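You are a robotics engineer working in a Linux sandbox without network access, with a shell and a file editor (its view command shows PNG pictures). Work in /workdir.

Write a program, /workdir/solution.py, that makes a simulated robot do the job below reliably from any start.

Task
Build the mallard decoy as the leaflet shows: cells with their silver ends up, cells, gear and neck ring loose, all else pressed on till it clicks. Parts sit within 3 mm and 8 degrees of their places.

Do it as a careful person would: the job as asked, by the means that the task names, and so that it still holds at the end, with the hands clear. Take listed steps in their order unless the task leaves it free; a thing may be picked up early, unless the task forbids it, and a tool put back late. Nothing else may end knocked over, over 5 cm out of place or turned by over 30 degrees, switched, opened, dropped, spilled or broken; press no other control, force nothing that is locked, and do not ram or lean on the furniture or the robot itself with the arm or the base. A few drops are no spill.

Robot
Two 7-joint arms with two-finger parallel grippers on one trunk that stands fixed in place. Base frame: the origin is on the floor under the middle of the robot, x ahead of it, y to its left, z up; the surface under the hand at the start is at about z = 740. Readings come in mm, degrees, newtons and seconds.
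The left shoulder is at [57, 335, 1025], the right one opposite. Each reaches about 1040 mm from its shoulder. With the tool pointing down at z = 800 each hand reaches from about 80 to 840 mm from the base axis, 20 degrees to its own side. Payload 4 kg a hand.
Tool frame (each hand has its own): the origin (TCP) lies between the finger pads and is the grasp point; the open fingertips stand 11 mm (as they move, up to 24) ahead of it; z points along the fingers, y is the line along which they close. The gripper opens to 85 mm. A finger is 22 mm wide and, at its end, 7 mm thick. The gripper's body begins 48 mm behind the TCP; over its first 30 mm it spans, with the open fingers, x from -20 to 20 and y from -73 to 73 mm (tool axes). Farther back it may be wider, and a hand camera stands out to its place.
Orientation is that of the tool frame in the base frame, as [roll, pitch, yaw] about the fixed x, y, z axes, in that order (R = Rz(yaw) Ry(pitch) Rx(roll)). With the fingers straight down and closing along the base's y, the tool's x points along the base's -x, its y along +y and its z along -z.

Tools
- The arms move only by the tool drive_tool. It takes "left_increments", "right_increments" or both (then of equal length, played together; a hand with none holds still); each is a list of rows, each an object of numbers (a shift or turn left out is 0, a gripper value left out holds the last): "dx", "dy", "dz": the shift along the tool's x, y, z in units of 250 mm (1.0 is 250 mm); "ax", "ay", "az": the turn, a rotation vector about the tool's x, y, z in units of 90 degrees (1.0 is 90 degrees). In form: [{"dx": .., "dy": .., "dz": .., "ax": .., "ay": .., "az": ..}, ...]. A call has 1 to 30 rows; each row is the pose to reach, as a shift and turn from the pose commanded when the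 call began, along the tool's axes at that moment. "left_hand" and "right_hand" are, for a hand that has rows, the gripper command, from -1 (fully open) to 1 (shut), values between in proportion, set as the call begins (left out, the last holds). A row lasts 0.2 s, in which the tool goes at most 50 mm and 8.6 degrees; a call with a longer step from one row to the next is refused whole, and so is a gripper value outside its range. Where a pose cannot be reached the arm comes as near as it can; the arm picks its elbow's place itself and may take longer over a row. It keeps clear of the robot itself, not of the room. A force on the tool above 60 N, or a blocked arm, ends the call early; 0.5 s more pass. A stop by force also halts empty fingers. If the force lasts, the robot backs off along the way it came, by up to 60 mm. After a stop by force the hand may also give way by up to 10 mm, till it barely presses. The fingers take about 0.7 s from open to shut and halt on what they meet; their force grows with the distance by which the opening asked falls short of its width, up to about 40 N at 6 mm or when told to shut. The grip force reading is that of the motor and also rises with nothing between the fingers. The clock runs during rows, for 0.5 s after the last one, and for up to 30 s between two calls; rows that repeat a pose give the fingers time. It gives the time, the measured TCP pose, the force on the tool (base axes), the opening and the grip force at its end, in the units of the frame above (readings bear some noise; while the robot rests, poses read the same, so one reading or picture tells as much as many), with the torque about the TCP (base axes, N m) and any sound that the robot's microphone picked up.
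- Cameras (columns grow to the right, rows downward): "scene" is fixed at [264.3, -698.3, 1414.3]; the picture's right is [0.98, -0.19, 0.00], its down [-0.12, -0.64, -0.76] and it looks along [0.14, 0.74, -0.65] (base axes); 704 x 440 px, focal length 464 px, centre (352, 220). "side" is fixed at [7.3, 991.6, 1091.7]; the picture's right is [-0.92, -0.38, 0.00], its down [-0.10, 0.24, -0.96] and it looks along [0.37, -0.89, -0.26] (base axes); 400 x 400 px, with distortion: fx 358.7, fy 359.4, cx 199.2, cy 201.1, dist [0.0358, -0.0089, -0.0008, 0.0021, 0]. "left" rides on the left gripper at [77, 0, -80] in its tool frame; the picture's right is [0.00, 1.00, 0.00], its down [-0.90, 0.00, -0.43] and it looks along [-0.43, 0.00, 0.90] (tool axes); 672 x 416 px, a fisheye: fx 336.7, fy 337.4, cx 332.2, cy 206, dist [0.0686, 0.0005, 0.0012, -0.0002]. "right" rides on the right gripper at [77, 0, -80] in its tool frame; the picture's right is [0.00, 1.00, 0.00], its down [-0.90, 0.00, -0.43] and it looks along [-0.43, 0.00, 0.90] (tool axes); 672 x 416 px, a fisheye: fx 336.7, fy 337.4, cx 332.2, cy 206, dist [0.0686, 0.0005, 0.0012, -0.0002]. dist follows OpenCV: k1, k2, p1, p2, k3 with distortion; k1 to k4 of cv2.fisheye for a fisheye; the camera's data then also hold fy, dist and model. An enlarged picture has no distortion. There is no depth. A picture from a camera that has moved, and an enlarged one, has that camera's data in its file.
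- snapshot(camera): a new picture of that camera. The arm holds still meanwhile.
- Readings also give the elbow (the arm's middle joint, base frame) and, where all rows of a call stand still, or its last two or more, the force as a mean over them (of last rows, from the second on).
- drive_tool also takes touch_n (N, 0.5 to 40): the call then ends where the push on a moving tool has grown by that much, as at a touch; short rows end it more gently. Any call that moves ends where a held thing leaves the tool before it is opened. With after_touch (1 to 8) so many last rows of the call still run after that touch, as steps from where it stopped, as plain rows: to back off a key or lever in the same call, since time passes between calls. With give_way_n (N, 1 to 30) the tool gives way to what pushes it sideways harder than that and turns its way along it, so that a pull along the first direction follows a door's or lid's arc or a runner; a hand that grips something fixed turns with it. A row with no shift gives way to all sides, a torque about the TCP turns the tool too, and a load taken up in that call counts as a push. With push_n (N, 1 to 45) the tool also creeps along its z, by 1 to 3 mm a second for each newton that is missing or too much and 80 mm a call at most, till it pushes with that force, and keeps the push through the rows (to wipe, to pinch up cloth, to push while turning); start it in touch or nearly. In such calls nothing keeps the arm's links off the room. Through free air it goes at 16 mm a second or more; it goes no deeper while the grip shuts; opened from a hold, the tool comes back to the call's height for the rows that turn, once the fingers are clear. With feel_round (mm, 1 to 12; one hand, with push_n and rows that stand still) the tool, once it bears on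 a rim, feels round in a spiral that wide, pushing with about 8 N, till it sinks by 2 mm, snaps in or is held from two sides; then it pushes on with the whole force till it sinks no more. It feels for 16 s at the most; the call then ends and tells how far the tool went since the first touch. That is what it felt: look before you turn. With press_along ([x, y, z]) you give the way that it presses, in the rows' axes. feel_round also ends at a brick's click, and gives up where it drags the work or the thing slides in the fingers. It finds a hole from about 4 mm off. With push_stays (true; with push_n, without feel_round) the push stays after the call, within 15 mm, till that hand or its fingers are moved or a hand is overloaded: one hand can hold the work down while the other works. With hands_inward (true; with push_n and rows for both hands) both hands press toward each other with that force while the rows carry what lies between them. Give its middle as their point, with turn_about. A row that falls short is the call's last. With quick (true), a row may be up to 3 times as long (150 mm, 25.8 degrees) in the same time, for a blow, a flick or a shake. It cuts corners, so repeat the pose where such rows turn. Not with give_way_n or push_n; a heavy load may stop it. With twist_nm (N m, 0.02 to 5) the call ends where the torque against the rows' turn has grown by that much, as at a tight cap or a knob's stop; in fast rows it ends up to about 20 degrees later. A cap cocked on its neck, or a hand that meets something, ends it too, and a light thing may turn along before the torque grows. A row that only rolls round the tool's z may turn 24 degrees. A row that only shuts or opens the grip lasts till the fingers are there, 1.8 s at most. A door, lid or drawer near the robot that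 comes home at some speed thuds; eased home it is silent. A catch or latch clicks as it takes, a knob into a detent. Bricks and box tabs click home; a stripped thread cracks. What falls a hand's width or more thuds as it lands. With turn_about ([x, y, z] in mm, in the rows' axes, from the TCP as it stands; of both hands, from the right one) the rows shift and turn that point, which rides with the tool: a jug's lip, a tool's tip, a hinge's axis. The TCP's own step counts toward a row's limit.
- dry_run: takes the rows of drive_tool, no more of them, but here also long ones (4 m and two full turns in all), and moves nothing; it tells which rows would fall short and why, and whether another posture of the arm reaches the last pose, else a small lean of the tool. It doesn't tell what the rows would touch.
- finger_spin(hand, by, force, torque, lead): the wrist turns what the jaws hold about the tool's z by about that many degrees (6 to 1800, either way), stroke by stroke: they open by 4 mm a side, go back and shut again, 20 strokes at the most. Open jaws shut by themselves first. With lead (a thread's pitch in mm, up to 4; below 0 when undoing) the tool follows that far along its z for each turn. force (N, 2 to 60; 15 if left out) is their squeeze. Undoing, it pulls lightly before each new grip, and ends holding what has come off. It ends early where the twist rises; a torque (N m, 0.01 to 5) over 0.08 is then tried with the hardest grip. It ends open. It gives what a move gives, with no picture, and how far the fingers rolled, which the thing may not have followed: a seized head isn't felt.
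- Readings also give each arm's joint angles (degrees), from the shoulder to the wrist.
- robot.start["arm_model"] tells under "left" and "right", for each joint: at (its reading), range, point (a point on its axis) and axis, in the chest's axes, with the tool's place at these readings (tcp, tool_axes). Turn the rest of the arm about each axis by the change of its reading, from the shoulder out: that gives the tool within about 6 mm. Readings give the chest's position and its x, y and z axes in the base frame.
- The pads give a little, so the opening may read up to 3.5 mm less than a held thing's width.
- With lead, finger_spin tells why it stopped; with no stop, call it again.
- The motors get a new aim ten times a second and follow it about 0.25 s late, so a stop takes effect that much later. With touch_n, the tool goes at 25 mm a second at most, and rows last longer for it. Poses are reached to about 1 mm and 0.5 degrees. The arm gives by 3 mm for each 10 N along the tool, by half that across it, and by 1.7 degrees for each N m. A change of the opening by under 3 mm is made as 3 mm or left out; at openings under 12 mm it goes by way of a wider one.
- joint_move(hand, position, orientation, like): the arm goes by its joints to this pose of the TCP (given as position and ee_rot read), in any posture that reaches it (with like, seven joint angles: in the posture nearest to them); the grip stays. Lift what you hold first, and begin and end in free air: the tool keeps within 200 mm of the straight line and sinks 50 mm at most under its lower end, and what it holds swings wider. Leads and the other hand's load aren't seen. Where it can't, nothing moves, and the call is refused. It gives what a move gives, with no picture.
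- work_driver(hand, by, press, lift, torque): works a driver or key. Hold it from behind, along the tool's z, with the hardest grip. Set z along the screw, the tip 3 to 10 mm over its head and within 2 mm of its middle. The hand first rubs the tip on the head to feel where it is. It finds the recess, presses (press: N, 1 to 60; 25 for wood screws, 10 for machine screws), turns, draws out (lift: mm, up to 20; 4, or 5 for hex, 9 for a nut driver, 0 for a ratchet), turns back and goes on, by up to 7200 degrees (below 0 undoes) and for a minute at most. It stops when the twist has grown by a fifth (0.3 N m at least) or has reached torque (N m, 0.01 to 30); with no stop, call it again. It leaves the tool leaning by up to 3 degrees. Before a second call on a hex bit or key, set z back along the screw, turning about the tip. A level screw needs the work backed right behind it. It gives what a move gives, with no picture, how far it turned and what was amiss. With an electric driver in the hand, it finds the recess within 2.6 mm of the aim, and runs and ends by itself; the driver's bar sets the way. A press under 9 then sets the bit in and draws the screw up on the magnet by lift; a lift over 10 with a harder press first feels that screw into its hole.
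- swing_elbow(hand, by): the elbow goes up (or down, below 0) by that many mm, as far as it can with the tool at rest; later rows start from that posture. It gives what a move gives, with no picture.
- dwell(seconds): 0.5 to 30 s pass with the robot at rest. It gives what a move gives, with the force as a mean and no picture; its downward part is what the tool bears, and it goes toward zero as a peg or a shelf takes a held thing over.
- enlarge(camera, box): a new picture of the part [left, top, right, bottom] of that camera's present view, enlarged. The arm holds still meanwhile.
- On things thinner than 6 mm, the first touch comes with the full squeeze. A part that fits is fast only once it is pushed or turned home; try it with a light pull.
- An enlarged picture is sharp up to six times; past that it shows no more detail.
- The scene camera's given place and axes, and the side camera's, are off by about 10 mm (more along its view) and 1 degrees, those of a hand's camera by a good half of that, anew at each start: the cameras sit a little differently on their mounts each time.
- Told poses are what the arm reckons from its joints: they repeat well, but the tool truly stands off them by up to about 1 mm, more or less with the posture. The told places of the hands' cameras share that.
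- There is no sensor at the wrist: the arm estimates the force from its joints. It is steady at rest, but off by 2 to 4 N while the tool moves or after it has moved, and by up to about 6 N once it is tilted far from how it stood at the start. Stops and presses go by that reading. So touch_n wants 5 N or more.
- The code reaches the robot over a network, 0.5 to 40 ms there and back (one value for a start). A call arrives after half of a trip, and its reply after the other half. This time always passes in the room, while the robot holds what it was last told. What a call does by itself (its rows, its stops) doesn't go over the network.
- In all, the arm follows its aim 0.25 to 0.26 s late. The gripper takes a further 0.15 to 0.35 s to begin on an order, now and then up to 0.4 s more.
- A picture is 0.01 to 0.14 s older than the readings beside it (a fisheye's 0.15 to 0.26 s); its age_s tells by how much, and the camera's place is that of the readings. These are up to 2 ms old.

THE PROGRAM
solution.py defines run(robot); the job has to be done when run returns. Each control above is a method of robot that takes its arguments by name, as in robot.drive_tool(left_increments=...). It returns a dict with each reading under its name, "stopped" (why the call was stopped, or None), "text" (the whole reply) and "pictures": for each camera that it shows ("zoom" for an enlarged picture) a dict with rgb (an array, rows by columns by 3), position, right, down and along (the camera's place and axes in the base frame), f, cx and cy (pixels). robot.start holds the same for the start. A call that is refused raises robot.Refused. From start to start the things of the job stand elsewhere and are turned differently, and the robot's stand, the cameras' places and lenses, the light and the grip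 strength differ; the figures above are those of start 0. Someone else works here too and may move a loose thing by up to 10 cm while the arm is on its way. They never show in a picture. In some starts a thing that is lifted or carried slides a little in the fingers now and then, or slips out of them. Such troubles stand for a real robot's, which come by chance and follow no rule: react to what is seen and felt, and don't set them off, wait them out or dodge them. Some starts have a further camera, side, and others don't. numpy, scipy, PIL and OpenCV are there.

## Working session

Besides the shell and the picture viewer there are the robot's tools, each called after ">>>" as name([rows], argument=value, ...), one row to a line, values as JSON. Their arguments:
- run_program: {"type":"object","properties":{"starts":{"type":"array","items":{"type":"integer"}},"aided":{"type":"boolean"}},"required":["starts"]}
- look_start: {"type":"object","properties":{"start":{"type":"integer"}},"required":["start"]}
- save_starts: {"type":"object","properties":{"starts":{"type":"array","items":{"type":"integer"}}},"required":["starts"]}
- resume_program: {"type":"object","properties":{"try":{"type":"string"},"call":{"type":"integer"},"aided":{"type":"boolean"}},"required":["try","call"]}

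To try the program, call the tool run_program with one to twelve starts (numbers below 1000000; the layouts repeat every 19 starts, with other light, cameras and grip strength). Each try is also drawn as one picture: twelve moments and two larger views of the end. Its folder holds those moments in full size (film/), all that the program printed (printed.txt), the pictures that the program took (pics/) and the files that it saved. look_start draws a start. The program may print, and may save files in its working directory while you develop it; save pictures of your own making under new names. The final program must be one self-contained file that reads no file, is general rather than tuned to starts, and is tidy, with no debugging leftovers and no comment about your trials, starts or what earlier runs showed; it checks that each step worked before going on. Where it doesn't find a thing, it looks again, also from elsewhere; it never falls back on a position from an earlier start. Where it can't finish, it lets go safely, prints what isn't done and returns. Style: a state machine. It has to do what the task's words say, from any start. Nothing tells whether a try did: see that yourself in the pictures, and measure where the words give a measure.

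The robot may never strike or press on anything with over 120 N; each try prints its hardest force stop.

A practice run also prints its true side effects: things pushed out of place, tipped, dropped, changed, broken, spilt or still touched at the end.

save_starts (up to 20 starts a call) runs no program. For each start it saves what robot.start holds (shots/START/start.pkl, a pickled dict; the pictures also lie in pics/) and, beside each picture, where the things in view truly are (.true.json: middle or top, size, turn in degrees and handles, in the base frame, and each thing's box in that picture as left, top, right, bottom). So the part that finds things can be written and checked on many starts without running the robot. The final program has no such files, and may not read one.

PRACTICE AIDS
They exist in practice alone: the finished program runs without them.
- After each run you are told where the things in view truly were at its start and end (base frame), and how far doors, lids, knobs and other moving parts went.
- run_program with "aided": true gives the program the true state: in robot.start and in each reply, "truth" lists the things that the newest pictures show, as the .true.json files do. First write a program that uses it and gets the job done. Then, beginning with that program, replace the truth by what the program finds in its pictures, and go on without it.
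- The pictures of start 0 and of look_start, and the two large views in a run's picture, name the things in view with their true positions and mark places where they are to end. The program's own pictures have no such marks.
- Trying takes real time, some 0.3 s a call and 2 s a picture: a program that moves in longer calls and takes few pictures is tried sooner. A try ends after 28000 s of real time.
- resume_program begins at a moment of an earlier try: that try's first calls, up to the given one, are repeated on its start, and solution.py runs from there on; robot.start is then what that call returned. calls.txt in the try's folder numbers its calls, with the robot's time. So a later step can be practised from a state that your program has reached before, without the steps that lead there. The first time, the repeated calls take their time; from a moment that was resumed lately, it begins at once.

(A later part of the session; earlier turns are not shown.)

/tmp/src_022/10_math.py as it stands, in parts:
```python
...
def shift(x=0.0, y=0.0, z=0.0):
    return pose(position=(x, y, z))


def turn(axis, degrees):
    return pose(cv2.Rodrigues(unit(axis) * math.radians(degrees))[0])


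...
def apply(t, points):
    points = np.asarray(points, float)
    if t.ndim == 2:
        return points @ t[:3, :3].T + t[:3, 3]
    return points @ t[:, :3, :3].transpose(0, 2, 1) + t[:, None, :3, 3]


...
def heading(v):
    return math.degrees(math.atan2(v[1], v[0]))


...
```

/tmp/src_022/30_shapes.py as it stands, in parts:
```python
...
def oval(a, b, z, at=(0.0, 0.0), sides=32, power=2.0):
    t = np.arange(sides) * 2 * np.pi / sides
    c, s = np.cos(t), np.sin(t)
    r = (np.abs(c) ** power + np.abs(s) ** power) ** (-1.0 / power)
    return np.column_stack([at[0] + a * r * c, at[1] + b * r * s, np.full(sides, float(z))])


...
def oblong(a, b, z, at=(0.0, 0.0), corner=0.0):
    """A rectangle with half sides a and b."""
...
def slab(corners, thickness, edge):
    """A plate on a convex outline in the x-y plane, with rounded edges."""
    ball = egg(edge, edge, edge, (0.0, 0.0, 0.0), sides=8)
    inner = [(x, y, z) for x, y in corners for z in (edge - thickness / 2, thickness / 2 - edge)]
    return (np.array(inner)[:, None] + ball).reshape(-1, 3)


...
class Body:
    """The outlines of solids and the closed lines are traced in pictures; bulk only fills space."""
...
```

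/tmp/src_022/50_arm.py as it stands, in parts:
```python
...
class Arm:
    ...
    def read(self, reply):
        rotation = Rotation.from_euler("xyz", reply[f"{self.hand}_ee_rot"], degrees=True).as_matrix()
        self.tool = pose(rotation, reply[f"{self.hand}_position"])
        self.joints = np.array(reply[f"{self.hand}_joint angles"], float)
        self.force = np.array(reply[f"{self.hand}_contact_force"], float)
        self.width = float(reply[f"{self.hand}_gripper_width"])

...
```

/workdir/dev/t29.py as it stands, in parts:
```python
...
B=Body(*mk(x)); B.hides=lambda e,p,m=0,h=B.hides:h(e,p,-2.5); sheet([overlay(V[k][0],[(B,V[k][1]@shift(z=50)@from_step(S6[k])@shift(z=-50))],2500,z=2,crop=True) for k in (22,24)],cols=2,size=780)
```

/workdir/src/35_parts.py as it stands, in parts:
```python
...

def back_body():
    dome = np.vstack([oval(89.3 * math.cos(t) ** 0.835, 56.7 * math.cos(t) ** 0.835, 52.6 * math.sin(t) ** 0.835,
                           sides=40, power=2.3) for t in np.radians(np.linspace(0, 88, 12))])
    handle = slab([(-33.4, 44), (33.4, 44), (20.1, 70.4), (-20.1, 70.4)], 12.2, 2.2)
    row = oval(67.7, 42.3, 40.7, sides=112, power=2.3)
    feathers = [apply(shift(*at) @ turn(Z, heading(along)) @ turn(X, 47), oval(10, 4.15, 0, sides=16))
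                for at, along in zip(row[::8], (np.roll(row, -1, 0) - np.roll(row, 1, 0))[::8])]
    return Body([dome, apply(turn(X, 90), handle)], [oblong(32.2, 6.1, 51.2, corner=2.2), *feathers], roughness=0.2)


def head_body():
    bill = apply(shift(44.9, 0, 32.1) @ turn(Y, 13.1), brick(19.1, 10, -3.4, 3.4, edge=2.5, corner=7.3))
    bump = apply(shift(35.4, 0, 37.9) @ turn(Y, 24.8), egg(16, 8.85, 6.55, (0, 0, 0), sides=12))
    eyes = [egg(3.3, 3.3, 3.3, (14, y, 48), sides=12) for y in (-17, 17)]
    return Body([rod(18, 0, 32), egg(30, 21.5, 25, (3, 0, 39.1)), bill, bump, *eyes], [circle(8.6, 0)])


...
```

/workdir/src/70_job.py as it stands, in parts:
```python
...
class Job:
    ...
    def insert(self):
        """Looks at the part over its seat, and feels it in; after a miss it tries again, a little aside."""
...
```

```bash
cd /workdir && cat dev/t29.py dev/t30.py dev/lk.py dev/wrap.py dev/sm.sh; cat src/30_shapes.py
```

```text
import sys; sys.path.insert(0,'/workdir/dev')
from lk import *
import pickle
V=[(View(dict(rgb=r,f=f,cx=cx,cy=cy),t,m,o),P,np.array([.3,.3,.3,.1,.1,.15])) for r,f,cx,cy,t,m,o,P in pickle.load(open('/tmp/backviews.pkl','rb'))]
from lk import _load
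for run in ['021_start%d'%s for s in (26,30,31,33,35)]+['022_start%d'%s for s in (41,42,43,44,46,49,52,55,56)]:
    for c in looks(run):
        d=_load(f'/workdir/runs/{run}/looks/%04d.pkl'%c)
        if d['part'] is not None and d['part'].kind is BACK and d['state'] in ('insert','approach'):
            d=look(run,c); v=d['view']; p=d['part']
            V.append((v,v.tool@p.in_hand,np.array([1,.6,1,.5,.5,.5])) if d['state']=='insert' else (v,d['scene'].settle(v,BACK,p.place).place,np.array([2,2,.5,.1,.1,1])))
def make(p):
    def ring(t,sides):
        t=math.radians(t); return oval(p['a']*math.cos(t)**p['e'],p['b']*math.cos(t)**p['e'],p['c']*math.sin(t)**p['e'],sides=sides,power=p['pw'])
    dome=np.vstack([ring(t,40) for t in np.linspace(0,88,12)])
    handle=slab([(-p['h0'],44),(p['h0'],44),(p['h1'],p['hz']),(-p['h1'],p['hz'])],p['ht'],p['he'])
    lines=[]
    for i,count in enumerate((14,18)):
        mid=oval(p['ra%d'%i],p['rb%d'%i],p['rz%d'%i],sides=8*count,power=2.3)
        for at,along in list(zip(mid,np.roll(mid,-1,0)-np.roll(mid,1,0)))[::8]:
            lines.append(apply(shift(*at)@turn(Z,heading(along))@turn(X,p['t%d'%i]),oval(p['sa%d'%i],p['sb%d'%i],0,sides=16)))
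    return [dome,apply(turn(X,90),handle)],lines
P=dict(a=89,b=56.2,c=53.2,e=.816,pw=2.3,h0=33.0,h1=19.8,hz=70.7,ht=12.2,he=2.5,ra0=68,rb0=42.9,rz0=39.5,t0=45,sa0=10.5,sb0=4.5,ra1=81.5,rb1=51.5,rz1=27.2,t1=60,sa1=10.5,sb1=4.5)
keys=list(P); x=np.array([P[k] for k in keys],float); ng=len(x); sd=np.array([.003 if k in('e','pw') else .15 if k=='c' else 5 if k[0]=='t' else 1 for k in keys])
def tr(view,body,place,count):
    vertices=apply(place,body.vertices); pixels=view.project(vertices)
    loops=[loop[cv2.convexHull(pixels[loop].astype(np.float32),returnPoints=False)[:,0]] for loop in body.outlines]+body.lines
    s,e=np.concatenate(loops),np.concatenate([np.roll(l,-1) for l in loops]); ch=pixels[e]-pixels[s]; L=np.linalg.norm(ch,axis=1); R=np.cumsum(L)
    m=(np.arange(count)+.5)*R[-1]/count; k=np.searchsorted(R,m); t=((R[k]-m)/L[k])[:,None]; pts=vertices[e[k]]*(1-t)+vertices[s[k]]*t; into=inverse(place)
    ok=~np.where(s[k]>=body.lines[0][0],body.hides(apply(into,view.camera[:3,3]),apply(into,pts),-2.5),body.hides(apply(into,view.camera[:3,3]),apply(into,pts)))&~view.hidden(pts)&view.frames(pts)
    return pts[ok],unit(ch[k]@[[0,1.],[-1.,0]])[ok],s[k][ok],e[k][ok],t[ok]
S6=np.zeros((len(V),6))
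for w in (1.5,1.2,1,.8,.6,.5,.4,.3,.3,.25,.25):
    mk=lambda x:make(dict(zip(keys,x))); B=Body(*mk(x)); V0=B.vertices; dV=[(np.vstack(sum(mk(x+1e-3*np.eye(ng)[i]),[]))-V0)/1e-3 for i in range(ng)]
    D=[]
    for (v,P0,s),s6 in zip(V,S6):
        T=P0@shift(z=50)@from_step(s6)@shift(z=-50); pts,nm,a,b,t=tr(v,B,T,1500); px=v.project(pts); sc=v.scale(apply(T,B.centre))
        f=lambda q:((v.project(q)-px)*nm).sum(1)/1e-3/sc
        j=np.column_stack([f(pts+1e-3*(d[b]*(1-t)+d[a]*t)@T[:3,:3].T) for d in dV]+[f(apply(T@shift(z=50)@from_step(1e-3*e)@shift(z=-50)@inverse(T),pts)) for e in np.eye(6)])
        o,st=v.edges_near(px,nm,math.ceil(2.5*w*sc)+2); D.append((j,o/sc,st,a))
    d=np.zeros(ng+6*len(V))
    for it in range(5):
        A=np.diag(1/np.r_[sd,np.concatenate([s for *_,s in V])]**2); g=-A@np.r_[np.zeros(ng),S6.ravel()]; sup=[]
        for k,(j,o,st,a) in enumerate(D):
            ix=np.r_[:ng,ng+6*k:ng+6*k+6]; r=o-(j@d[ix])[:,None]; m=st*np.exp(-.5*(r/w)**2); W=m/(m.sum(1,keepdims=True)+.15)*.03/max(w,.3)**2
            A[np.ix_(ix,ix)]+=j.T@(j*W.sum(1)[:,None]); g[ix]+=j.T@(W*o).sum(1); u=(st*np.exp(-.5*(r/.35)**2)).max(1)
            lim=[0,len(B.outlines[0]),B.outlines[1][-1]+1,B.lines[14][0],1e9]; sup.append([u[(a>=lo)&(a<hi)].mean() for lo,hi in zip(lim,lim[1:])])
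        d=np.linalg.solve(A,g)
    x+=d[:ng]; S6+=d[ng:].reshape(-1,6); print(w,np.nanmean(sup,0),flush=True)
print({k:round(float(a),3) for k,a in zip(keys,x)}); print(S6[:23].mean(0),S6[:23].std(0)); print(S6[23::2].mean(0),S6[23::2].std(0)); print(S6[24::2].mean(0),S6[24::2].std(0))
B=Body(*mk(x)); B.hides=lambda e,p,m=0,h=B.hides:h(e,p,-2.5); sheet([overlay(V[k][0],[(B,V[k][1]@shift(z=50)@from_step(S6[k])@shift(z=-50))],2500,z=2,crop=True) for k in (22,24)],cols=2,size=780)
# replay in-hand fits of the back from the nominal grip
import sys; sys.path.insert(0,'/workdir/dev')
from lk import *
from lk import _load
ims=[]
for run in sys.argv[1:]:
    last=None; out=[]
    for c in looks(run):
        d=_load(f'/workdir/runs/{run}/looks/%04d.pkl'%c)
        if d['part'] is not None and d['part'].kind is BACK and d['state'] in ('carry','insert','set_down'):
            d=look(run,c); p=d['part']; sc=d['scene']; v=d['view']
            if last=='grasp': start=cur=p.in_hand; out.append('\n  ')
            p.in_hand=cur; sc.follow_load(v,p); cur=p.in_hand
            f=refine([v],BACK.body,v.tool@cur,v.tool,np.full(6,1e-3),.5,700)
            s=np.r_[cur[:3,3]-start[:3,3],to_step(cur@inverse(start))[3:]]
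            out.append('%s[%s] %.2f'%(d['state'][0],' '.join('%.1f'%a for a in s),f.support))
            if d['state']=='insert' and len(ims)<2 and last=='carry': ims.append(overlay(v,[(BACK.body,v.tool@cur)],2500,z=2,crop=True))
        last=d['state']
    print(run,' '.join(out))
sheet(ims,cols=2,size=700)
# helpers to replay looks: L=look(run,call) -> dict with view, scene
import sys; sys.path.insert(0,'/workdir/dev')
from common import *
_ns=load_src(89); os.chdir('/tmp'); exec(compile(open('/workdir/dev/wrap.py').read().split('_refine = refine')[0],'wrap','exec'),_ns); os.chdir('/workdir'); globals().update(_ns)
np.set_printoptions(precision=2,suppress=True,linewidth=200)
_load=_ns['_load']; _relade=_ns['_relade']
def state(run,pat):
    job,name=_load(sorted(glob.glob(f'/workdir/runs/{run}/states/*{pat}*'))[0]); _relade(job.scene); return job
def looks(run): return sorted(int(f[:4]) for f in os.listdir(f'/workdir/runs/{run}/looks'))
def look(run,call):
    d=_load(f'/workdir/runs/{run}/looks/%04d.pkl'%call); _relade(d['scene'])
    pics=sorted(glob.glob(f'/workdir/runs/{run}/pics/*_zoom.png'),key=lambda f:int(os.path.basename(f).split('_')[0])); L=looks(run)
    f=pics[len(pics)-len(L)+L.index(call)] if len(pics)>=len(L) else None
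    d['rgb']=cv2.imread(f)[...,::-1].copy(); d['file']=f; d['cx']=d['cx']; d['view']=View(d,d['tool'],d['mount'],d['opening']); return d
def overlay(view,items,n=1500,z=1.0,crop=False,draw=True):
    im=cv2.resize(view.rgb[...,::-1],None,fx=z,fy=z,interpolation=cv2.INTER_CUBIC); allp=[]
    for body,place in items:
        if not len(body.vertices): continue
        pts,nm,*_=trace(view,body,place,n)
        for u,v in (view.project(pts)+.5)*z-.5:
            if draw: cv2.circle(im,(int(round(u)),int(round(v))),0,(255,0,255),-1)
            allp.append((u,v))
    if crop and allp:
        a=np.array(allp); c=(a.min(0)+a.max(0))/2; r=(a.max(0)-a.min(0)).max()/2+20
        im=cv2.getRectSubPix(im,(int(2*r),int(2*r)),tuple(c))
    return im
def sheet(ims,out='/workdir/view/a.png',cols=3,size=500):
    ims=[cv2.resize(i,(size,size),interpolation=cv2.INTER_AREA if i.shape[0]>size else cv2.INTER_CUBIC) for i in ims]
    while len(ims)%cols: ims.append(np.zeros_like(ims[0]))
    cv2.imwrite(out,np.vstack([np.hstack(ims[i:i+cols]) for i in range(0,len(ims),cols)]))
def whole(d,n=500):
    v,sc=d['view'],d['scene']; im=v.rgb[...,::-1].copy()
    for t in sc.things:
        if t.place is None or t is sc.leaflet: continue
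        sc.screen(v,t); pts=trace(v,sc.body(t.kind),t.place if t.in_hand is None else v.tool@t.in_hand,n)[0]
        for u,w in v.project(pts): cv2.circle(im,(int(round(u)),int(round(w))),0,(255,0,255) if t.seen else (0,255,0),-1)
    return im
if __name__=='__main__':
    run=sys.argv[1]; ims=[]
    for c in sys.argv[2:]:
        d=look(run,abs(int(c))); im=whole(d) if int(c)>0 else d['rgb'][...,::-1].copy(); cv2.putText(im,'%s %s'%(c,d['state']),(4,20),0,.7,(255,0,0),2); ims.append(im)
    sheet(ims,cols=min(len(ims),2 if len(ims)<=4 else 3),size=672 if len(ims)<=4 else 480)


# ======================= development wrapper (not part of the final file) =======================
import pickle, time, os, io, traceback, json
np.set_printoptions(precision=2, suppress=True, linewidth=220)
_LOG = open('log.txt', 'a'); _T0 = time.time(); _CPU0 = time.process_time()
def log(*a): print(*a, file=_LOG, flush=True)
_G = globals()
_KINDS = {k.name: k for k in (HULL, BLOCK, TIN, LEAFLET, *[k for s in STEPS for k in s])}
_IDS = {}
for _n, _k in _KINDS.items():
    _IDS[('kind', _n)] = _k; _IDS[('body', _n)] = _k.body
    for _i, _s in enumerate(_k.seats): _IDS[('seat', _n, _i)] = _s
for _n in ('Job', 'Arm', 'Scene', 'Thing', 'Stop', 'Grip', 'Kinematics', 'Fit'): _IDS[('class', _n)] = _G[_n]
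_REV = {id(v): k for k, v in _IDS.items()}
class _P(pickle.Pickler):
    def persistent_id(self, o):
        if isinstance(o, _Spy): return ('robot',)
        if id(o) in _REV: return _REV[id(o)]
        if isinstance(o, (Body, View, Terrain)): return ('none',)
class _U(pickle.Unpickler):
    robot = None
    def persistent_load(self, k): return self.robot if k == ('robot',) else None if k == ('none',) else _IDS[k]
def _dump(o, f):
    with open(f, 'wb') as h: _P(h).dump(o)
def _load(f, robot=None):
    u = _U(open(f, 'rb')); u.robot = robot; return u.load()
def _relade(scene):
    scene.laden_hull = HULL.body.carrying([(t.kind.body, t.on_hull) for t in scene.riders])
class _Spy:
    def __init__(self, robot, calls=0):
        self._r, self.calls, self.start, self.Refused, self.clock, self.truth = robot, calls, robot.start, robot.Refused, robot.start['clock'], None
    def __getattr__(self, name):
        f = getattr(self._r, name)
        def call(**k):
            try: r = f(**k)
            except self.Refused as e:
                log('   REFUSED', name, e); raise
            self.calls += 1; self.clock = r.get('clock', self.clock)
            if r.get('truth'): self.truth = r['truth']
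            if name in ('drive_tool', 'joint_move'):
                h = k.get('hand') or ('left' if 'left_increments' in k else 'right')
                extra = [l for l in r['text'].split('\n') if not l.startswith(('left', 'right', 'clock', 'chest', 'stopped')) and l.strip()]
                log('   %d %s %s n%d' % (self.calls, name[0], h[0], len(k.get(h + '_increments', ()))), 'T' if 'touch_n' in k else '', np.array(r[h + '_position']), 'F', np.array(r[h + '_contact_force']),
                    'w', r[h + '_gripper_width'], (r['stopped'] or '')[:90], [e[:160] for e in extra] or '')
            return r
        return call
_refine = refine
_last = {}
def _spyfit(name):
    f = getattr(Scene, name)
    def g(self, view, thing, *a):
        t = self.hull if name == 'follow_hull' else thing
        before = t.in_hand if name == 'follow_load' else t.place
        fits = []
        def r(*a, **k):
            fits.append(_refine(*a, **k)); return fits[-1]
        old = _G['refine']; _G['refine'] = r
        try: out = f(self, view, thing, *a)
        finally: _G['refine'] = old
        after = t.in_hand if name == 'follow_load' else t.place
        d = np.r_[after[:3, 3] - before[:3, 3], to_step(after @ inverse(before))[3:]]
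        if name == 'follow_rider': d = to_step(inverse(_last['job'].stop.place @ _last['job'].goal) @ t.on_hull)
        log('    ', name, t.kind.name, out, d, ' '.join('%.2f/%.2f/%.0f' % (x.support, x.share, x.length) for x in fits[:4]))
        return out
    setattr(Scene, name, g)
for _n in ('follow', 'follow_hull', 'follow_load', 'follow_rider'): _spyfit(_n)
_detect = Scene.detect
def _detect2(self, views, kind, slack=0.0, around=None):
    miss = [t for t in self.things if t.kind is kind and not t.seen and t.on_table]; t0 = time.process_time(); fits = []
    def tb(*a):
        fits.append(_tumble(*a)); return fits[-1]
    _G['tumble'] = tb
    _detect(self, views, kind, slack, around)
    if self.borders is not None:
        for t in miss:
            log('     DETECT', kind.name, t.seen, *(('askew' if kind.askew(t.place) else 'level', t.middle, 'up', t.place[2, :3], 'in hull', apply(inverse(self.hull.place), t.middle)) if t.seen else ()),
                'strays', ' '.join('%.2f/%.0f' % (f.support, f.evidence) for f in fits), 'cpu %.0f' % (time.process_time() - t0))
_tumble = tumble; Scene.detect = _detect2
_photo = Arm.photograph
def _photograph(self, point, radius):
    v = _photo(self, point, radius); job = _last['job']; os.makedirs('looks', exist_ok=True)
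    _dump(dict(scene=job.scene, tool=v.tool, mount=self.mount, hand=self.hand, opening=round(self.width), f=v.focal, cx=v.middle[0] + .5, cy=v.middle[1] + .5,
               state=_last['state'], part=job.part, point=point, stop=job.stop, goal=job.goal, truth=self.robot.truth), 'looks/%04d.pkl' % self.robot.calls)
    log('   %d look r%.0f' % (self.robot.calls, radius), point)
    return v
Arm.photograph = _photograph
_reckon = Arm.reckon
def _reckon2(self):
    d = (self.tool - self.aim)[:3, 3]; _reckon(self)
    if np.linalg.norm(d) > 1.3: log('     MISS', d)
Arm.reckon = _reckon2
_feel = Arm.feel
def _feel2(self, goal, *a, **k):
    out = _feel(self, goal, *a, **k); job = _last['job']
    if self.load is not None and job.stop is not None and _last['state'] not in ('carry', 'choose', 'grasp'):
        log('     felt: height %.1f' % job.height(), 'off', (self.tool - job.placing(0))[:2, 3])
    return out
Arm.feel = _feel2
_press = Arm.press
def _press2(self, *a, **k):
    out = _press(self, *a, **k); job = _last['job']
    log('     pressed', out, 'height %.1f' % job.height() if self.load is not None else '')
    return out
Arm.press = _press2
def run(robot):
    spy = _Spy(robot); name = 'survey'
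    if robot.start['clock'] < 1: job = Job(spy)
    else:
        cands = [f for f in sorted(os.listdir(RESUME[0] + '/states')) if int(f[:4]) == RESUME[1]]
        job, name = _load(RESUME[0] + '/states/' + cands[0], spy); spy.calls = RESUME[1]; _relade(job.scene); PATCH and PATCH(job, robot); log('resumed', cands[0])
    _last['job'] = job; os.makedirs('states', exist_ok=True); state = getattr(job, name); n = 0; t = time.process_time()
    try:
        while state is not None:
            name = _last['state'] = state.__name__; n += 1
            if HOOK: state = HOOK(job, state) or state; name = _last['state'] = state.__name__
            _dump((job, name), 'states/%04d_%03d_%s.pkl' % (spy.calls, n, name))
            log('%s %s call %d clock %.0f real %.0f cpu %.0f' % (name.upper(), job.part.kind.name if job.part else '', spy.calls, spy.clock, time.time() - _T0, time.process_time() - _CPU0),
                '%s w%d lean %.0f' % (job.arm.hand, job.grip.width, angle_between((job.part.place @ job.grip.tool)[:3, 2], -Z)) if name == 'approach' else
                'lift %.1f' % job.lift if name in ('insert', 'set_down') else '')
            state = state()
    except Exception:
        log(traceback.format_exc()); print(traceback.format_exc()[-700:])
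    print('done', sum(p.seat is not None for p in job.scene.parts), 'attempts', [p.attempts for p in job.scene.parts], 'clock %.0f real %.0f cpu %.0f' % (spy.clock, time.time() - _T0, time.process_time() - _CPU0))
RESUME = None
HOOK = None
PATCH = None
#!/bin/bash
# sm.sh run : one line per part with its states and notable events
python3 - "$@" <<'P'
import sys,re
for run in sys.argv[1:]:
    print('==',run); cur=None; out=''; F=0
    for l in open(f'/workdir/runs/{run}/log.txt'):
        m=re.match(r'([A-Z_]+) (.*?) ?call (\d+) clock (\d+)(.*)',l)
        if m:
            st,part,call=m.group(1).lower(),m.group(2),m.group(3)
            if st=='choose': out+=' |'; continue
            if part!=cur or (part=='cell' and st=='approach' and 'check' in out.split('|')[-2]): print(out); out=f'{part}@{call}:'; cur=part
            x=re.search(r'(left|right) w(\d+) lean (\d+)',l); y=re.search(r'lift (\S+)',l)
            out+=' '+({'approach':'A','grasp':'G','carry':'C','insert':'I','release':'R','check':'K','press':'P','set_down':'D'}.get(st,st.upper()+'@'+call))
            if x: out+=f'({x.group(1)[0]}{x.group(2)}/{x.group(3)})'
            if y and float(y.group(1)): out+='^%.0f'%float(y.group(1))
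            state=st; continue
        m=re.search(r'F \[ *(\S+) +(\S+) +(\S+) *\]',l)
        if m:
            if 'heard' in l: out+=' %s@%.0fN'%(re.search(r"heard: ([^']*)",l).group(1)[:30],max(F,float(m.group(3))))
            F=float(m.group(3))
            if ' j ' in l[:12]: out+=' J'
            if 'stopped' in l and 'changed by as much' not in l: out+=' !'+l.split()[0]+l[l.index('stopped')+7:][:70].strip()
            elif 'stopped' in l and state not in ('insert','press','set_down','tow'): out+=' !touch'+l.split()[0]
        m=re.search(r'(felt:|pressed None) height (\S+)',l)
        if m and float(m.group(2))<40 and (m.group(1)!='felt:' or 'T' ): 
            if m.group(1)=='felt:': felt=m.group(2); n=out.rstrip(); out=re.sub(r' h[-\d.]+$','',n)+' h'+felt
            else: out+=' p'+m.group(2)
        m=re.search(r'follow_(load|hull|rider) .* False',l)
        if m: out+=' no-'+m.group(1)
        m=re.search(r'follow_load .* True \[(.*?)\]',l)
        if m:
            v=[abs(float(a)) for a in m.group(1).split()]
            if max(v[:3])>2 or max(v[3:])>4: out+=' slid(%.0f,%.0f)'%(max(v[:3]),max(v[3:]))
        m=re.search(r'follow ([a-z ]*) True \[(.*?)\]',l)
        if m:
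            v=[abs(float(a)) for a in m.group(2).split()]
            if max(v[:3])>8: out+=' moved(%s,%.0f)'%(m.group(1),max(v[:3]))
        m=re.search(r'DETECT (.*?) (True|False) (askew|level)?',l)
        if m: out+=' <%s%s>'%(m.group(3) or 'none', ' z%.0f up%.1f'%(float(re.findall(r'\[(.*?)\]',l)[2].split()[2]),float(re.findall(r'\[(.*?)\]',l)[1].split()[2])) if m.group(3) else '')
        if l.startswith('HOOK'): out+=' *'+l.split()[1]
        if 'REFUSED' in l or 'Error' in l: out+=' '+l.strip()[:100]
    print(out)
P
# ----------------------------------------------------------------------------
# Shapes: a body is a set of convex solids, with lines that show on their faces
# ----------------------------------------------------------------------------


def oval(a, b, z, at=(0.0, 0.0), sides=32, power=2.0):
    t = np.arange(sides) * 2 * np.pi / sides
    c, s = np.cos(t), np.sin(t)
    r = (np.abs(c) ** power + np.abs(s) ** power) ** (-1.0 / power)
    return np.column_stack([at[0] + a * r * c, at[1] + b * r * s, np.full(sides, float(z))])


def circle(r, z, at=(0.0, 0.0)):
    return oval(r, r, z, at)


def oblong(a, b, z, at=(0.0, 0.0), corner=0.0):
    """A rectangle with half sides a and b."""
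    t = np.radians(np.linspace(0.0, 90.0, 5) if corner else np.zeros(1))
    quarters = [(sx * (a - corner) + corner * np.cos(t + k * np.pi / 2),
                 sy * (b - corner) + corner * np.sin(t + k * np.pi / 2))
                for k, (sx, sy) in enumerate(((1, 1), (-1, 1), (-1, -1), (1, -1)))]
    x, y = np.concatenate(quarters, 1)
    return np.column_stack([at[0] + x, at[1] + y, np.full(len(x), float(z))])


def rod(r, low, high, at=(0.0, 0.0), top=0.0, bottom=0.0):
    """A cylinder with chamfers at its top and bottom."""
    rings = ((r - bottom, low), (r, low + bottom), (r, high - top), (r - top, high))
    return np.vstack([circle(radius, z, at) for radius, z in rings])


def peg(half, low, high, at, top):
    return np.vstack([oblong(half, half, low, at), oblong(half, half, high - top, at),
                      oblong(half - top, half - top, high, at)])


def brick(a, b, low, high, at=(0.0, 0.0), edge=0.0, corner=0.0):
    """A box with half sides a and b and with rounded edges."""
    corner = max(corner, edge)
    rings = []
    for t in np.radians((0.0, 45.0, 90.0) if edge else (0.0,)):
        inset, rise = edge * (1 - math.cos(t)), edge * (1 - math.sin(t))
        rings += [oblong(a - inset, b - inset, z, at, corner - inset + 1e-9 * bool(corner))
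                  for z in (low + rise, high - rise)]
    return np.vstack(rings)


def slab(corners, thickness, edge):
    """A plate on a convex outline in the x-y plane, with rounded edges."""
    ball = egg(edge, edge, edge, (0.0, 0.0, 0.0), sides=8)
    inner = [(x, y, z) for x, y in corners for z in (edge - thickness / 2, thickness / 2 - edge)]
    return (np.array(inner)[:, None] + ball).reshape(-1, 3)


def egg(a, b, c, centre, low=-90.0, high=90.0, sides=24, power=2.0):
    """An ellipsoid between two latitudes."""
    latitudes = np.radians(np.linspace(low, high, sides // 2 + 1))
    return np.vstack([oval(a * math.cos(t), b * math.cos(t), c * math.sin(t), sides=sides, power=power)
                      for t in latitudes]) + centre


def box(xs, ys, zs):
    return np.array([(x, y, z) for x in xs for y in ys for z in zs], float)


def skin(solids, pitch):
    """Points all over the surfaces of convex solids, about pitch apart."""
    points = []
    for solid in solids:
        triangles = solid[ConvexHull(solid).simplices]
        longest = np.linalg.norm(triangles - np.roll(triangles, 1, 1), axis=2).max(1)
        steps = np.ceil(longest / pitch).astype(int)
        for n in np.unique(steps):
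            i, j = np.triu_indices(n + 1)
            points.append((np.column_stack([i, j - i, n - j]) / n @ triangles[steps == n]).reshape(-1, 3))
    points = np.vstack([*solids, *points])
    voxels = np.floor(points / pitch).astype(np.int64) @ [1 << 40, 1 << 20, 1]
    return points[np.unique(voxels, return_index=True)[1]]


class Body:
    """The outlines of solids and the closed lines are traced in pictures; bulk only fills space."""

    def __init__(self, solids, lines=(), bulk=(), roughness=0.12):
        self.pieces, self.roughness = (solids, lines), roughness
        pieces = [np.asarray(p, float) for p in (*solids, *lines)]
        self.vertices = np.vstack(pieces) if pieces else np.zeros((0, 3))
        ends = np.cumsum([len(p) for p in pieces], dtype=int)
        loops = [np.arange(end - len(p), end) for p, end in zip(pieces, ends)]
        self.outlines, self.lines = loops[:len(solids)], loops[len(solids):]
        self.solids = [np.asarray(p, float) for p in (*solids, *bulk)]
        planes = [np.unique(ConvexHull(p).equations.round(5), axis=0) for p in self.solids]
        self.planes = np.vstack(planes).astype(np.float32)
        self.first_planes = np.cumsum([0] + [len(p) for p in planes[:-1]])
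        self.points = np.vstack(self.solids)
        self.centre = (self.points.min(0) + self.points.max(0)) / 2
        self.radius = np.linalg.norm(self.points - self.centre, axis=1).max()

    def carrying(self, loads):
        """This body with other bodies, at poses in its frame, as its bulk."""
        return Body(*self.pieces, [apply(place, solid) for body, place in loads for solid in body.solids])

    @cached_property
    def skin(self):
        return skin(self.solids, 1.3)

    @cached_property
    def cloud(self):
        return skin(self.solids, 8.0)

    def hides(self, eye, points, margin=-0.12):
        """Whether the body lies between the eye and each point (all in the body's frame)."""
        height = (self.planes[:, :3] @ eye + self.planes[:, 3] - margin).astype(np.float32)
        slope = (points - eye).astype(np.float32) @ self.planes[:, :3].T
        slope[slope == 0] = 1e-9
        crossing = -height / slope
        enter = np.maximum.reduceat(np.where(slope < 0, crossing, 0.0), self.first_planes, 1)
        leave = np.minimum.reduceat(np.where(slope > 0, crossing, 1.0), self.first_planes, 1)
        return (np.maximum(enter, 0.0) < np.minimum(leave, 1.0)).any(1)

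    def distance(self, points):
        """A lower bound of each point's distance from the body, below 0 inside it."""
        heights = points.astype(np.float32) @ self.planes[:, :3].T + self.planes[:, 3]
        return np.maximum.reduceat(heights, self.first_planes, 1).min(1)
```

```bash
cd /workdir && python - <<'E'
s=open('dev/t29.py').read()
s=s.replace("    return [dome,apply(turn(X,90),handle)],lines","    ft=oblong(p['fa'],p['fb'],p['fz'],corner=2.2); ft[:,2]+=p['fk']*(1-(ft[:,0]/p['fa'])**2); lines.append(ft)\n    return [dome,apply(turn(X,90),handle)],lines")
s=s.replace("P=dict(a=89,b=56.2,c=53.2,e=.816,pw=2.3,h0=33.0,h1=19.8,hz=70.7,ht=12.2,he=2.5,ra0=68,rb0=42.9,rz0=39.5,t0=45,sa0=10.5,sb0=4.5,ra1=81.5,rb1=51.5,rz1=27.2,t1=60,sa1=10.5,sb1=4.5)","P=dict(a=89.3,b=56.7,c=52.6,e=.835,pw=2.3,h0=33.4,h1=20.1,hz=70.4,ht=12.2,he=2.2,ra0=67.7,rb0=42.3,rz0=40.7,t0=47,sa0=10,sb0=4.15,ra1=81.5,rb1=50.8,rz1=28,t1=66,sa1=10.5,sb1=4.2,fa=31,fb=6.1,fz=51.2,fk=0.5)")
s=s.replace("B.lines[14][0],1e9]","B.lines[14][0],B.lines[-1][0],1e9]").replace("for w in (1.5,1.2,1,.8,.6,.5,.4,.3,.3,.25,.25)","for w in (1.2,1,.8,.6,.4,.3,.25,.25)")
open('dev/t29.py','w').write(s)
E
time python dev/t29.py
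```

```text
1.2 [0.43 0.6  0.47 0.38 0.45]
1 [0.44 0.64 0.49 0.39 0.48]
0.8 [0.45 0.71 0.54 0.43 0.51]
0.6 [0.47 0.74 0.58 0.46 0.55]
0.4 [0.48 0.74 0.59 0.48 0.57]
0.3 [0.49 0.75 0.6  0.5  0.58]
0.25 [0.5  0.74 0.6  0.5  0.58]
0.25 [0.5  0.75 0.6  0.5  0.58]
{'a': 89.497, 'b': 56.954, 'c': 52.612, 'e': 0.831, 'pw': 2.308, 'h0': 33.362, 'h1': 20.112, 'hz': 70.273, 'ht': 12.204, 'he': 2.144, 'ra0': 67.732, 'rb0': 42.259, 'rz0': 41.027, 't0': 44.645, 'sa0': 9.754, 'sb0': 3.924, 'ra1': 81.46, 'rb1': 50.724, 'rz1': 28.956, 't1': 61.358, 'sa1': 10.675, 'sb1': 3.359, 'fa': 31.136, 'fb': 6.603, 'fz': 53.352, 'fk': 3.071}
[ 0.02 -0.02  0.04 -0.    0.01  0.01] [0.11 0.13 0.06 0.02 0.02 0.08]
[-0.03 -0.   -0.15  0.01 -0.    0.05] [0.27 0.03 0.06 0.02 0.02 0.05]
[ 0.06 -0.08  0.36 -0.02  0.06  0.09] [0.83 0.18 0.44 0.16 0.22 0.17]
real	0m7.214s
user	0m13.073s
sys	0m0.264s
```

View /workdir/view/a.png

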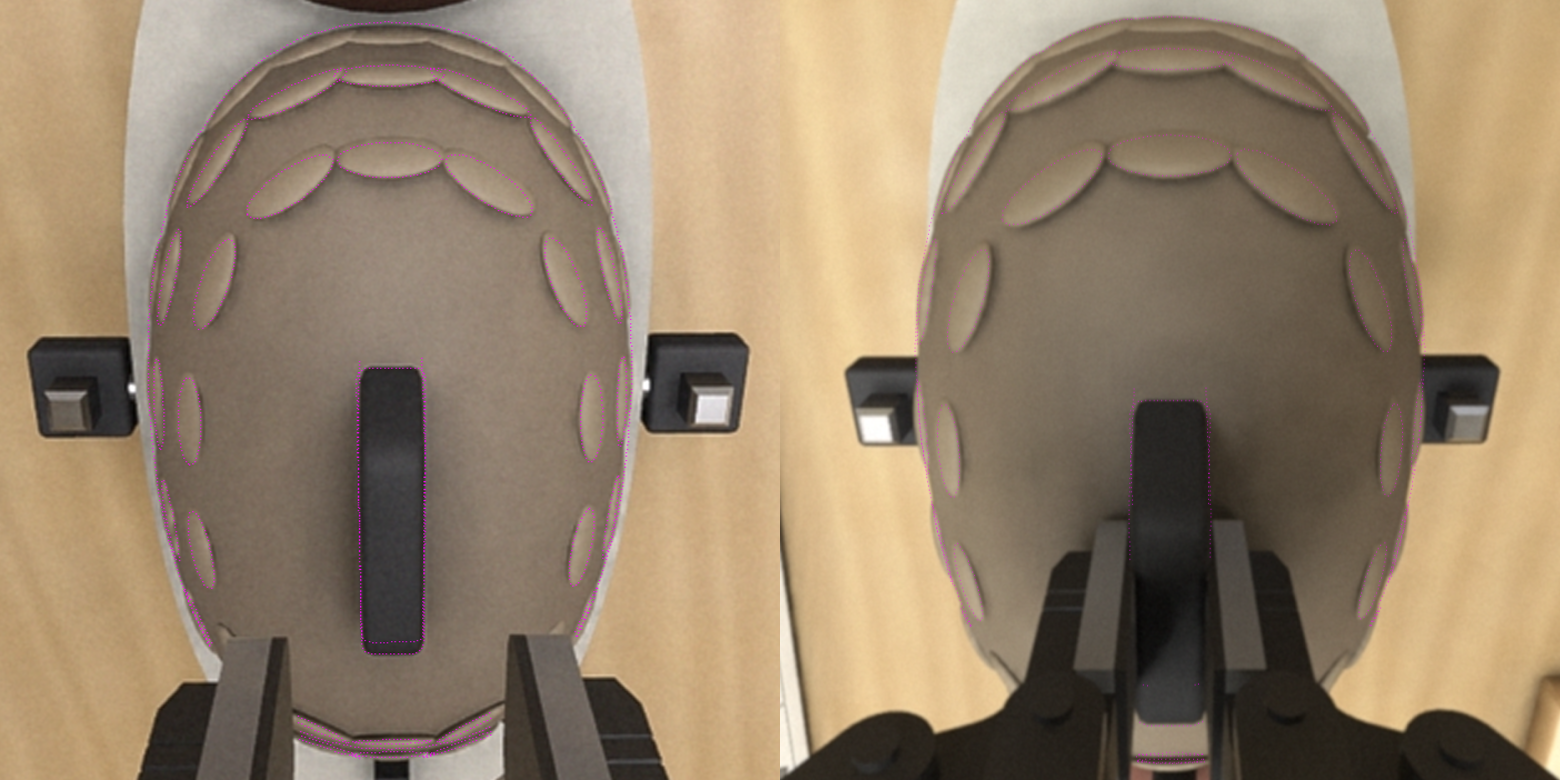

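```bash
cd /workdir && cat dev/ed.py && python - <<'E'
import sys; sys.path.insert(0,'dev')
from ed import sub
s=open('src/35_parts.py').read()
a=s.index('def back_body'); b=s.index('def head_body')
s=s[:a]+'''def back_body():
    dome = np.vstack([oval(89.5 * math.cos(t) ** 0.83, 56.9 * math.cos(t) ** 0.83, 52.6 * math.sin(t) ** 0.83,
                           sides=40, power=2.3) for t in np.radians(np.linspace(0, 88, 12))])
    handle = slab([(-33.4, 44), (33.4, 44), (20.1, 70.3), (-20.1, 70.3)], 12.2, 2.2)
    lines = [oblong(31.1, 6.3, 53.3, corner=2.2)]
    for count, ring, tilt, feather in ((14, (67.7, 42.3, 41), 45, (9.8, 3.9)), (18, (81.5, 50.7, 29), 61, (10.7, 3.4))):
        row = oval(*ring, sides=8 * count, power=2.3)
        lines += [apply(shift(*at) @ turn(Z, heading(along)) @ turn(X, tilt), oval(*feather, 0, sides=16))
                  for at, along in zip(row[::8], (np.roll(row, -1, 0) - np.roll(row, 1, 0))[::8])]
    return Body([dome, apply(turn(X, 90), handle)], lines, roughness=0.2)


'''+s[b:]
open('src/35_parts.py','w').write(s)
E
time python dev/t30.py 022_start38 022_start39 022_start51 022_start41 022_start42 022_start43 022_start44 022_start46 021_start26 021_start30
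```

```text
def sub(p,old,new):
    p='/workdir/src/'+[f for f in __import__('os').listdir('/workdir/src') if f.startswith(p)][0]
    s=open(p).read(); assert s.count(old)==1,(p,old,s.count(old)); open(p,'w').write(s.replace(old,new))
022_start38 
   c[0.4 0.1 8.2 -0.1 0.7 -0.3] 0.69 i[0.5 -0.1 8.1 -0.1 0.7 -0.2] 0.65 i[0.6 -0.2 8.0 -0.1 0.8 -0.2] 0.64 i[0.5 -0.4 8.0 0.0 0.8 -0.2] 0.62 i[0.7 -0.7 7.9 0.1 0.9 -0.2] 0.62 i[0.8 -0.7 7.9 0.1 0.9 -0.2] 0.63 i[0.9 -0.7 7.9 0.2 1.0 -0.2] 0.63 s[0.8 -0.6 7.9 0.2 1.0 -0.2] 0.63 
   c[1.2 -0.9 3.4 0.5 0.9 -0.1] 0.61 i[1.0 -0.3 5.3 0.1 0.6 -0.1] 0.64 i[1.0 -0.3 5.3 0.1 0.6 -0.2] 0.64 i[1.0 -0.3 5.4 0.1 0.6 -0.2] 0.64 i[1.1 -0.2 5.4 0.1 0.6 -0.2] 0.64 i[1.1 -0.3 5.4 0.1 0.7 -0.2] 0.64 i[1.3 -0.5 5.4 0.2 0.8 -0.2] 0.62 s[1.2 -0.5 5.4 0.2 0.7 -0.2] 0.63 
   c[0.0 -0.0 -0.1 -0.0 -0.0 -0.0] 0.66 i[0.1 -0.2 -0.2 0.0 0.0 -0.1] 0.65
022_start39 
   c[-0.1 0.7 5.5 -0.3 0.8 -0.2] 0.63 i[-0.2 0.6 5.4 -0.3 0.8 -0.2] 0.57 i[-0.2 0.5 5.3 -0.2 0.8 -0.2] 0.58 i[-0.2 0.5 5.3 -0.2 0.7 -0.1] 0.58 i[-0.2 0.5 5.2 -0.2 0.7 -0.1] 0.57 i[-0.2 0.4 5.2 -0.1 0.7 -0.1] 0.58 i[0.2 0.5 9.3 -0.1 0.5 -0.1] 0.58 s[0.3 0.5 9.5 -0.1 0.5 -0.1] 0.59 
   c[0.6 0.7 6.3 -0.3 0.5 -0.2] 0.64 i[0.5 0.6 6.2 -0.2 0.6 -0.1] 0.59
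022_start51 
   c[0.0 0.3 0.0 -0.1 -0.0 0.0] 0.62 i[-1.5 0.2 5.7 0.0 -0.4 0.1] 0.63 i[-1.7 0.6 5.9 -0.1 -0.5 0.1] 0.64
022_start41 
   c[-0.7 -0.3 0.1 0.0 -0.0 -0.0] 0.68 i[-0.8 -0.4 0.2 0.1 0.0 -0.0] 0.65
022_start42 
   c[-0.2 0.0 -0.1 0.0 0.0 0.0] 0.64 i[-0.4 0.1 -0.2 0.0 -0.0 -0.0] 0.59
022_start43 
   c[0.3 -0.2 0.0 0.0 0.0 -0.0] 0.63 i[0.7 -0.5 -0.2 0.1 0.1 -0.1] 0.60
022_start44 
   c[-0.0 -0.1 0.2 0.0 -0.1 -0.0] 0.48 i[0.3 -0.3 0.3 0.0 -0.1 -0.1] 0.48
022_start46 
   c[-1.4 -0.1 -0.0 0.0 -0.1 -0.0] 0.63 i[-1.6 -0.3 -0.1 0.0 -0.2 -0.1] 0.63
021_start26 
   c[-0.1 0.1 -0.2 -0.1 0.0 -0.0] 0.62 i[-0.0 0.1 -0.4 -0.0 0.1 0.0] 0.60
021_start30 
   c[0.5 -0.2 -0.1 0.1 0.1 -0.0] 0.65 i[0.7 -0.1 -0.4 0.0 0.3 -0.0] 0.60
real	0m15.866s
user	0m31.166s
sys	0m0.104s
```

```bash
cd /workdir && for r in 38 39 51; do echo == $r; awk '/^[A-Z_]+ /{on=($2=="back")} on' runs/022_start$r/log.txt | grep -E "^[A-Z]|felt|follow_load|pressed|heard" | cut -c1-170 | head -60; done
```

```text
== 38
APPROACH back call 284 clock 461 real 662 cpu 71 left w12 lean 0
GRASP back call 288 clock 470 real 668 cpu 71 
CARRY back call 295 clock 478 real 676 cpu 71 
     follow_load back True [ 0.82 -1.7   1.84  1.03  1.24  0.56] 0.40/0.46/255 0.60/0.47/259 0.68/0.46/255 0.58/0.46/255
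INSERT back call 298 clock 482 real 681 cpu 71 lift 0.0
     felt: height 14.7 off [-0.74  0.46]
     follow_load back True [-2.23  1.1   3.23 -0.76  1.84 -0.12] 0.45/0.74/405 0.62/0.74/403 0.63/0.74/403 0.63/0.74/408
     felt: height 6.0 off [ 0.32 -0.67]
INSERT back call 305 clock 492 real 693 cpu 72 lift 0.0
     felt: height 14.3 off [0.02 0.13]
     follow_load back True [ 0.22 -0.02  0.08 -0.02  0.07 -0.02] 0.63/0.74/403 0.65/0.74/403 0.61/0.74/397 0.62/0.74/409
     felt: height 6.2 off [ 0.66 -0.52]
INSERT back call 312 clock 500 real 703 cpu 72 lift 0.0
     felt: height 14.7 off [-0.34 -0.82]
     follow_load back True [-0.14 -0.19  0.05  0.07  0.02 -0.03] 0.63/0.74/403 0.65/0.74/403 0.59/0.74/392 0.63/0.73/402
     felt: height 6.1 off [ 0.75 -1.04]
INSERT back call 319 clock 509 real 713 cpu 73 lift 0.0
     felt: height 14.5 off [-0.35  0.06]
     follow_load back True [ 0.28 -0.29  0.02  0.13  0.09 -0.02] 0.62/0.74/406 0.66/0.74/405 0.60/0.74/392 0.62/0.75/412
     felt: height 6.0 off [0.87 0.05]
INSERT back call 326 clock 518 real 724 cpu 73 lift 0.0
     felt: height 14.9 off [-0.03  0.15]
     follow_load back True [ 0.16  0.02  0.02  0.03  0.06 -0.01] 0.63/0.74/405 0.66/0.74/406 0.61/0.75/403 0.61/0.75/412
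     felt: height 6.0 off [-0.6  -0.18]
INSERT back call 333 clock 527 real 735 cpu 73 lift 0.0
     felt: height 14.2 off [-0.2   0.32]
     follow_load back True [ 0.27  0.07  0.01  0.01  0.07 -0.  ] 0.64/0.74/407 0.65/0.75/407 0.65/0.74/406 0.63/0.75/413
CHOOSE back call 337 clock 532 real 741 cpu 74 
CARRY back call 337 clock 532 real 741 cpu 74 
SET_DOWN back call 337 clock 532 real 741 cpu 74 lift 0.0
     felt: height 24.8 off [ 0.65 -0.35]
     follow_load back True [ 0.03  0.08  0.05 -0.01  0.05 -0.02] 0.64/0.74/406 0.64/0.74/404 0.63/0.74/406 0.66/0.75/412
     felt: height 4.5 off [0.6  0.58]
CHOOSE back call 345 clock 544 real 754 cpu 74 
APPROACH back call 345 clock 544 real 754 cpu 75 left w12 lean 0
GRASP back call 348 clock 546 real 757 cpu 75 
CARRY back call 355 clock 555 real 764 cpu 75 
     follow_load back True [ 1.4  -1.22  1.13  0.77  2.59  0.25] 0.51/0.46/253 0.67/0.47/255 0.68/0.47/259 0.66/0.47/258
INSERT back call 358 clock 559 real 770 cpu 75 lift 0.0
     felt: height 15.0 off [0.39 0.34]
     follow_load back True [-2.22  0.67  1.85 -0.48  0.3   0.13] 0.53/0.73/400 0.64/0.73/399 0.61/0.73/387 0.62/0.73/403
     felt: height 6.1 off [0.66 0.24]
INSERT back call 365 clock 568 real 781 cpu 76 lift 0.0
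     felt: height 14.6 off [-0.14 -0.06]
     follow_load back True [ 0.01  0.01  0.07 -0.02  0.02  0.01] 0.65/0.73/399 0.65/0.73/400 0.60/0.72/385 0.64/0.73/397
     felt: height 5.9 off [0.69 0.13]
INSERT back call 372 clock 577 real 792 cpu 76 lift 0.0
     felt: height 14.4 off [ 0.19 -0.17]
     follow_load back True [ 0.07 -0.03  0.05 -0.01  0.03  0.02] 0.66/0.73/399 0.66/0.73/401 0.60/0.73/387 0.66/0.73/400
     felt: height 5.6 off [1.28 0.9 ]
INSERT back call 379 clock 585 real 802 cpu 77 lift 0.0
     felt: height 14.6 off [-0.02 -0.1 ]
     follow_load back True [ 0.06 -0.02  0.03 -0.01  0.03  0.01] 0.65/0.73/401 0.65/0.73/401 0.60/0.73/386 0.60/0.74/407
     felt: height 5.5 off [-0.74 -0.22]
INSERT back call 386 clock 594 real 812 cpu 77 lift 0.0
     felt: height 14.0 off [ 0.16 -0.32]
     follow_load back True [ 0.09 -0.01  0.02 -0.01  0.04  0.01] 0.66/0.73/401 0.66/0.73/400 0.61/0.73/386 0.65/0.73/400
     felt: height 5.6 off [ 0.23 -1.42]
INSERT back call 393 clock 603 real 822 cpu 77 lift 0.0
     felt: height 14.4 off [-0.27 -0.02]
== 39
APPROACH back call 340 clock 533 real 704 cpu 77 left w12 lean 0
GRASP back call 343 clock 538 real 707 cpu 77 
CARRY back call 350 clock 546 real 714 cpu 77 
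     follow_load back True [ 0.14 -0.82  0.14  0.8   2.33  0.57] 0.47/0.46/253 0.61/0.46/252 0.67/0.45/246 0.66/0.46/254
INSERT back call 353 clock 550 real 720 cpu 77 lift 0.0
     felt: height 15.3 off [ 0.72 -0.05]
     follow_load back True [-2.08  0.61  2.28 -0.41  1.05  0.17] 0.45/0.71/393 0.61/0.71/391 0.60/0.71/379 0.59/0.72/402
     felt: height 7.1 off [ 0.79 -0.14]
INSERT back call 360 clock 560 real 732 cpu 78 lift 0.0
     felt: height 14.6 off [-0.51 -0.44]
     follow_load back True [ 0.03  0.02  0.11 -0.02  0.04  0.01] 0.61/0.71/391 0.62/0.72/392 0.63/0.72/391 0.60/0.71/374
     felt: height 7.5 off [ 0.61 -0.15]
INSERT back call 367 clock 568 real 743 cpu 78 lift 0.0
     felt: height 14.0 off [ 0.21 -0.05]
     follow_load back True [ 0.04 -0.01  0.05 -0.01  0.04  0.01] 0.63/0.71/391 0.63/0.72/392 0.62/0.71/377 0.62/0.72/393
     felt: height 7.4 off [ 0.18 -0.47]
INSERT back call 374 clock 577 real 753 cpu 79 lift 0.0
     felt: height 15.3 off [-0.52 -0.07]
     follow_load back True [ 0.03  0.    0.03 -0.01  0.04  0.01] 0.61/0.71/391 0.62/0.72/392 0.61/0.71/379 0.60/0.73/403
     felt: height 7.1 off [0.71 0.6 ]
INSERT back call 381 clock 586 real 765 cpu 79 lift 0.0
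     felt: height 14.3 off [-0.39  0.2 ]
     follow_load back True [ 0.07  0.    0.03 -0.01  0.04  0.01] 0.62/0.71/391 0.63/0.72/393 0.63/0.72/391 0.59/0.71/373
     felt: height 7.1 off [-1.07  0.28]
INSERT back call 388 clock 596 real 777 cpu 79 lift 0.0
     felt: height 14.5 off [-0.37 -0.22]
     follow_load back True [ 3.53  0.48  7.77 -0.34 -2.52 -0.27] 0.37/0.72/394 0.61/0.73/399 0.60/0.72/387 0.67/0.74/411
CHOOSE back call 392 clock 600 real 784 cpu 80 
CARRY back call 392 clock 600 real 784 cpu 80 
SET_DOWN back call 392 clock 600 real 784 cpu 80 lift 0.0
     felt: height 24.9 off [-0.05  0.14]
     follow_load back True [ 0.05  0.   -0.02 -0.02 -0.   -0.02] 0.64/0.74/413 0.63/0.74/414 0.60/0.74/411 0.55/0.74/408
     felt: height -0.5 off [0.4  0.37]
CHOOSE back call 400 clock 612 real 796 cpu 80 
APPROACH back call 400 clock 612 real 796 cpu 80 left w12 lean 0
GRASP back call 403 clock 614 real 799 cpu 81 
CARRY back call 410 clock 623 real 806 cpu 81 
     follow_load back True [-0.86 -0.54  1.84  0.55  1.69  0.62] 0.46/0.45/250 0.61/0.45/247 0.64/0.45/249 0.65/0.46/258
INSERT back call 413 clock 626 real 810 cpu 81 lift 0.0
     felt: height 14.9 off [-0.15 -0.15]
     follow_load back True [ 2.49  0.83  3.59 -0.55 -2.59 -0.07] 0.55/0.71/392 0.62/0.71/392 0.60/0.71/381 0.60/0.72/402
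     felt: height 2.4 off [ 0.9  -0.47]
   422 d l n2  [342.4 -56.9 911.3] F [-2.2  0.1 23.9] w 12.0  ['heard: snap']
     pressed None height 0.2
RELEASE back call 423 clock 638 real 825 cpu 82 
CHECK back call 425 clock 640 real 828 cpu 82 
CHOOSE back call 428 clock 643 real 830 cpu 82 
== 51
APPROACH back call 309 clock 486 real 677 cpu 67 left w12 lean 15
GRASP back call 312 clock 491 real 681 cpu 67 
CARRY back call 319 clock 501 real 690 cpu 67 
     follow_load back True [-2.08 -0.75  3.34  0.5  -0.5   0.44] 0.56/0.32/177 0.64/0.32/177 0.69/0.35/192 0.69/0.32/176
INSERT back call 322 clock 505 real 695 cpu 68 lift 0.0
     felt: height 14.1 off [0.36 0.02]
     follow_load back True [ 1.03  0.85  1.77 -0.45 -1.38 -0.18] 0.56/0.62/343 0.62/0.62/342 0.63/0.63/348 0.58/0.62/344
     felt: height 5.1 off [ 0.43 -0.69]
INSERT back call 329 clock 514 real 707 cpu 68 lift 0.0
     felt: height 14.7 off [ 0.13 -0.39]
     follow_load back True [ 0.96  0.76  1.07 -0.51  1.69 -0.2 ] 0.64/0.62/347 0.77/0.63/351 0.65/0.62/345 0.67/0.62/347
     felt: height 3.0 off [ 0.06 -0.76]
   341 d l n2  [631.3  66.2 913.2] F [-5.9  1.3 30.4] w 11.9  ['heard: snap']
     pressed None height 1.3
RELEASE back call 342 clock 529 real 728 cpu 68 
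CHECK back call 344 clock 532 real 730 cpu 68 
CHOOSE back call 347 clock 534 real 732 cpu 69 
```

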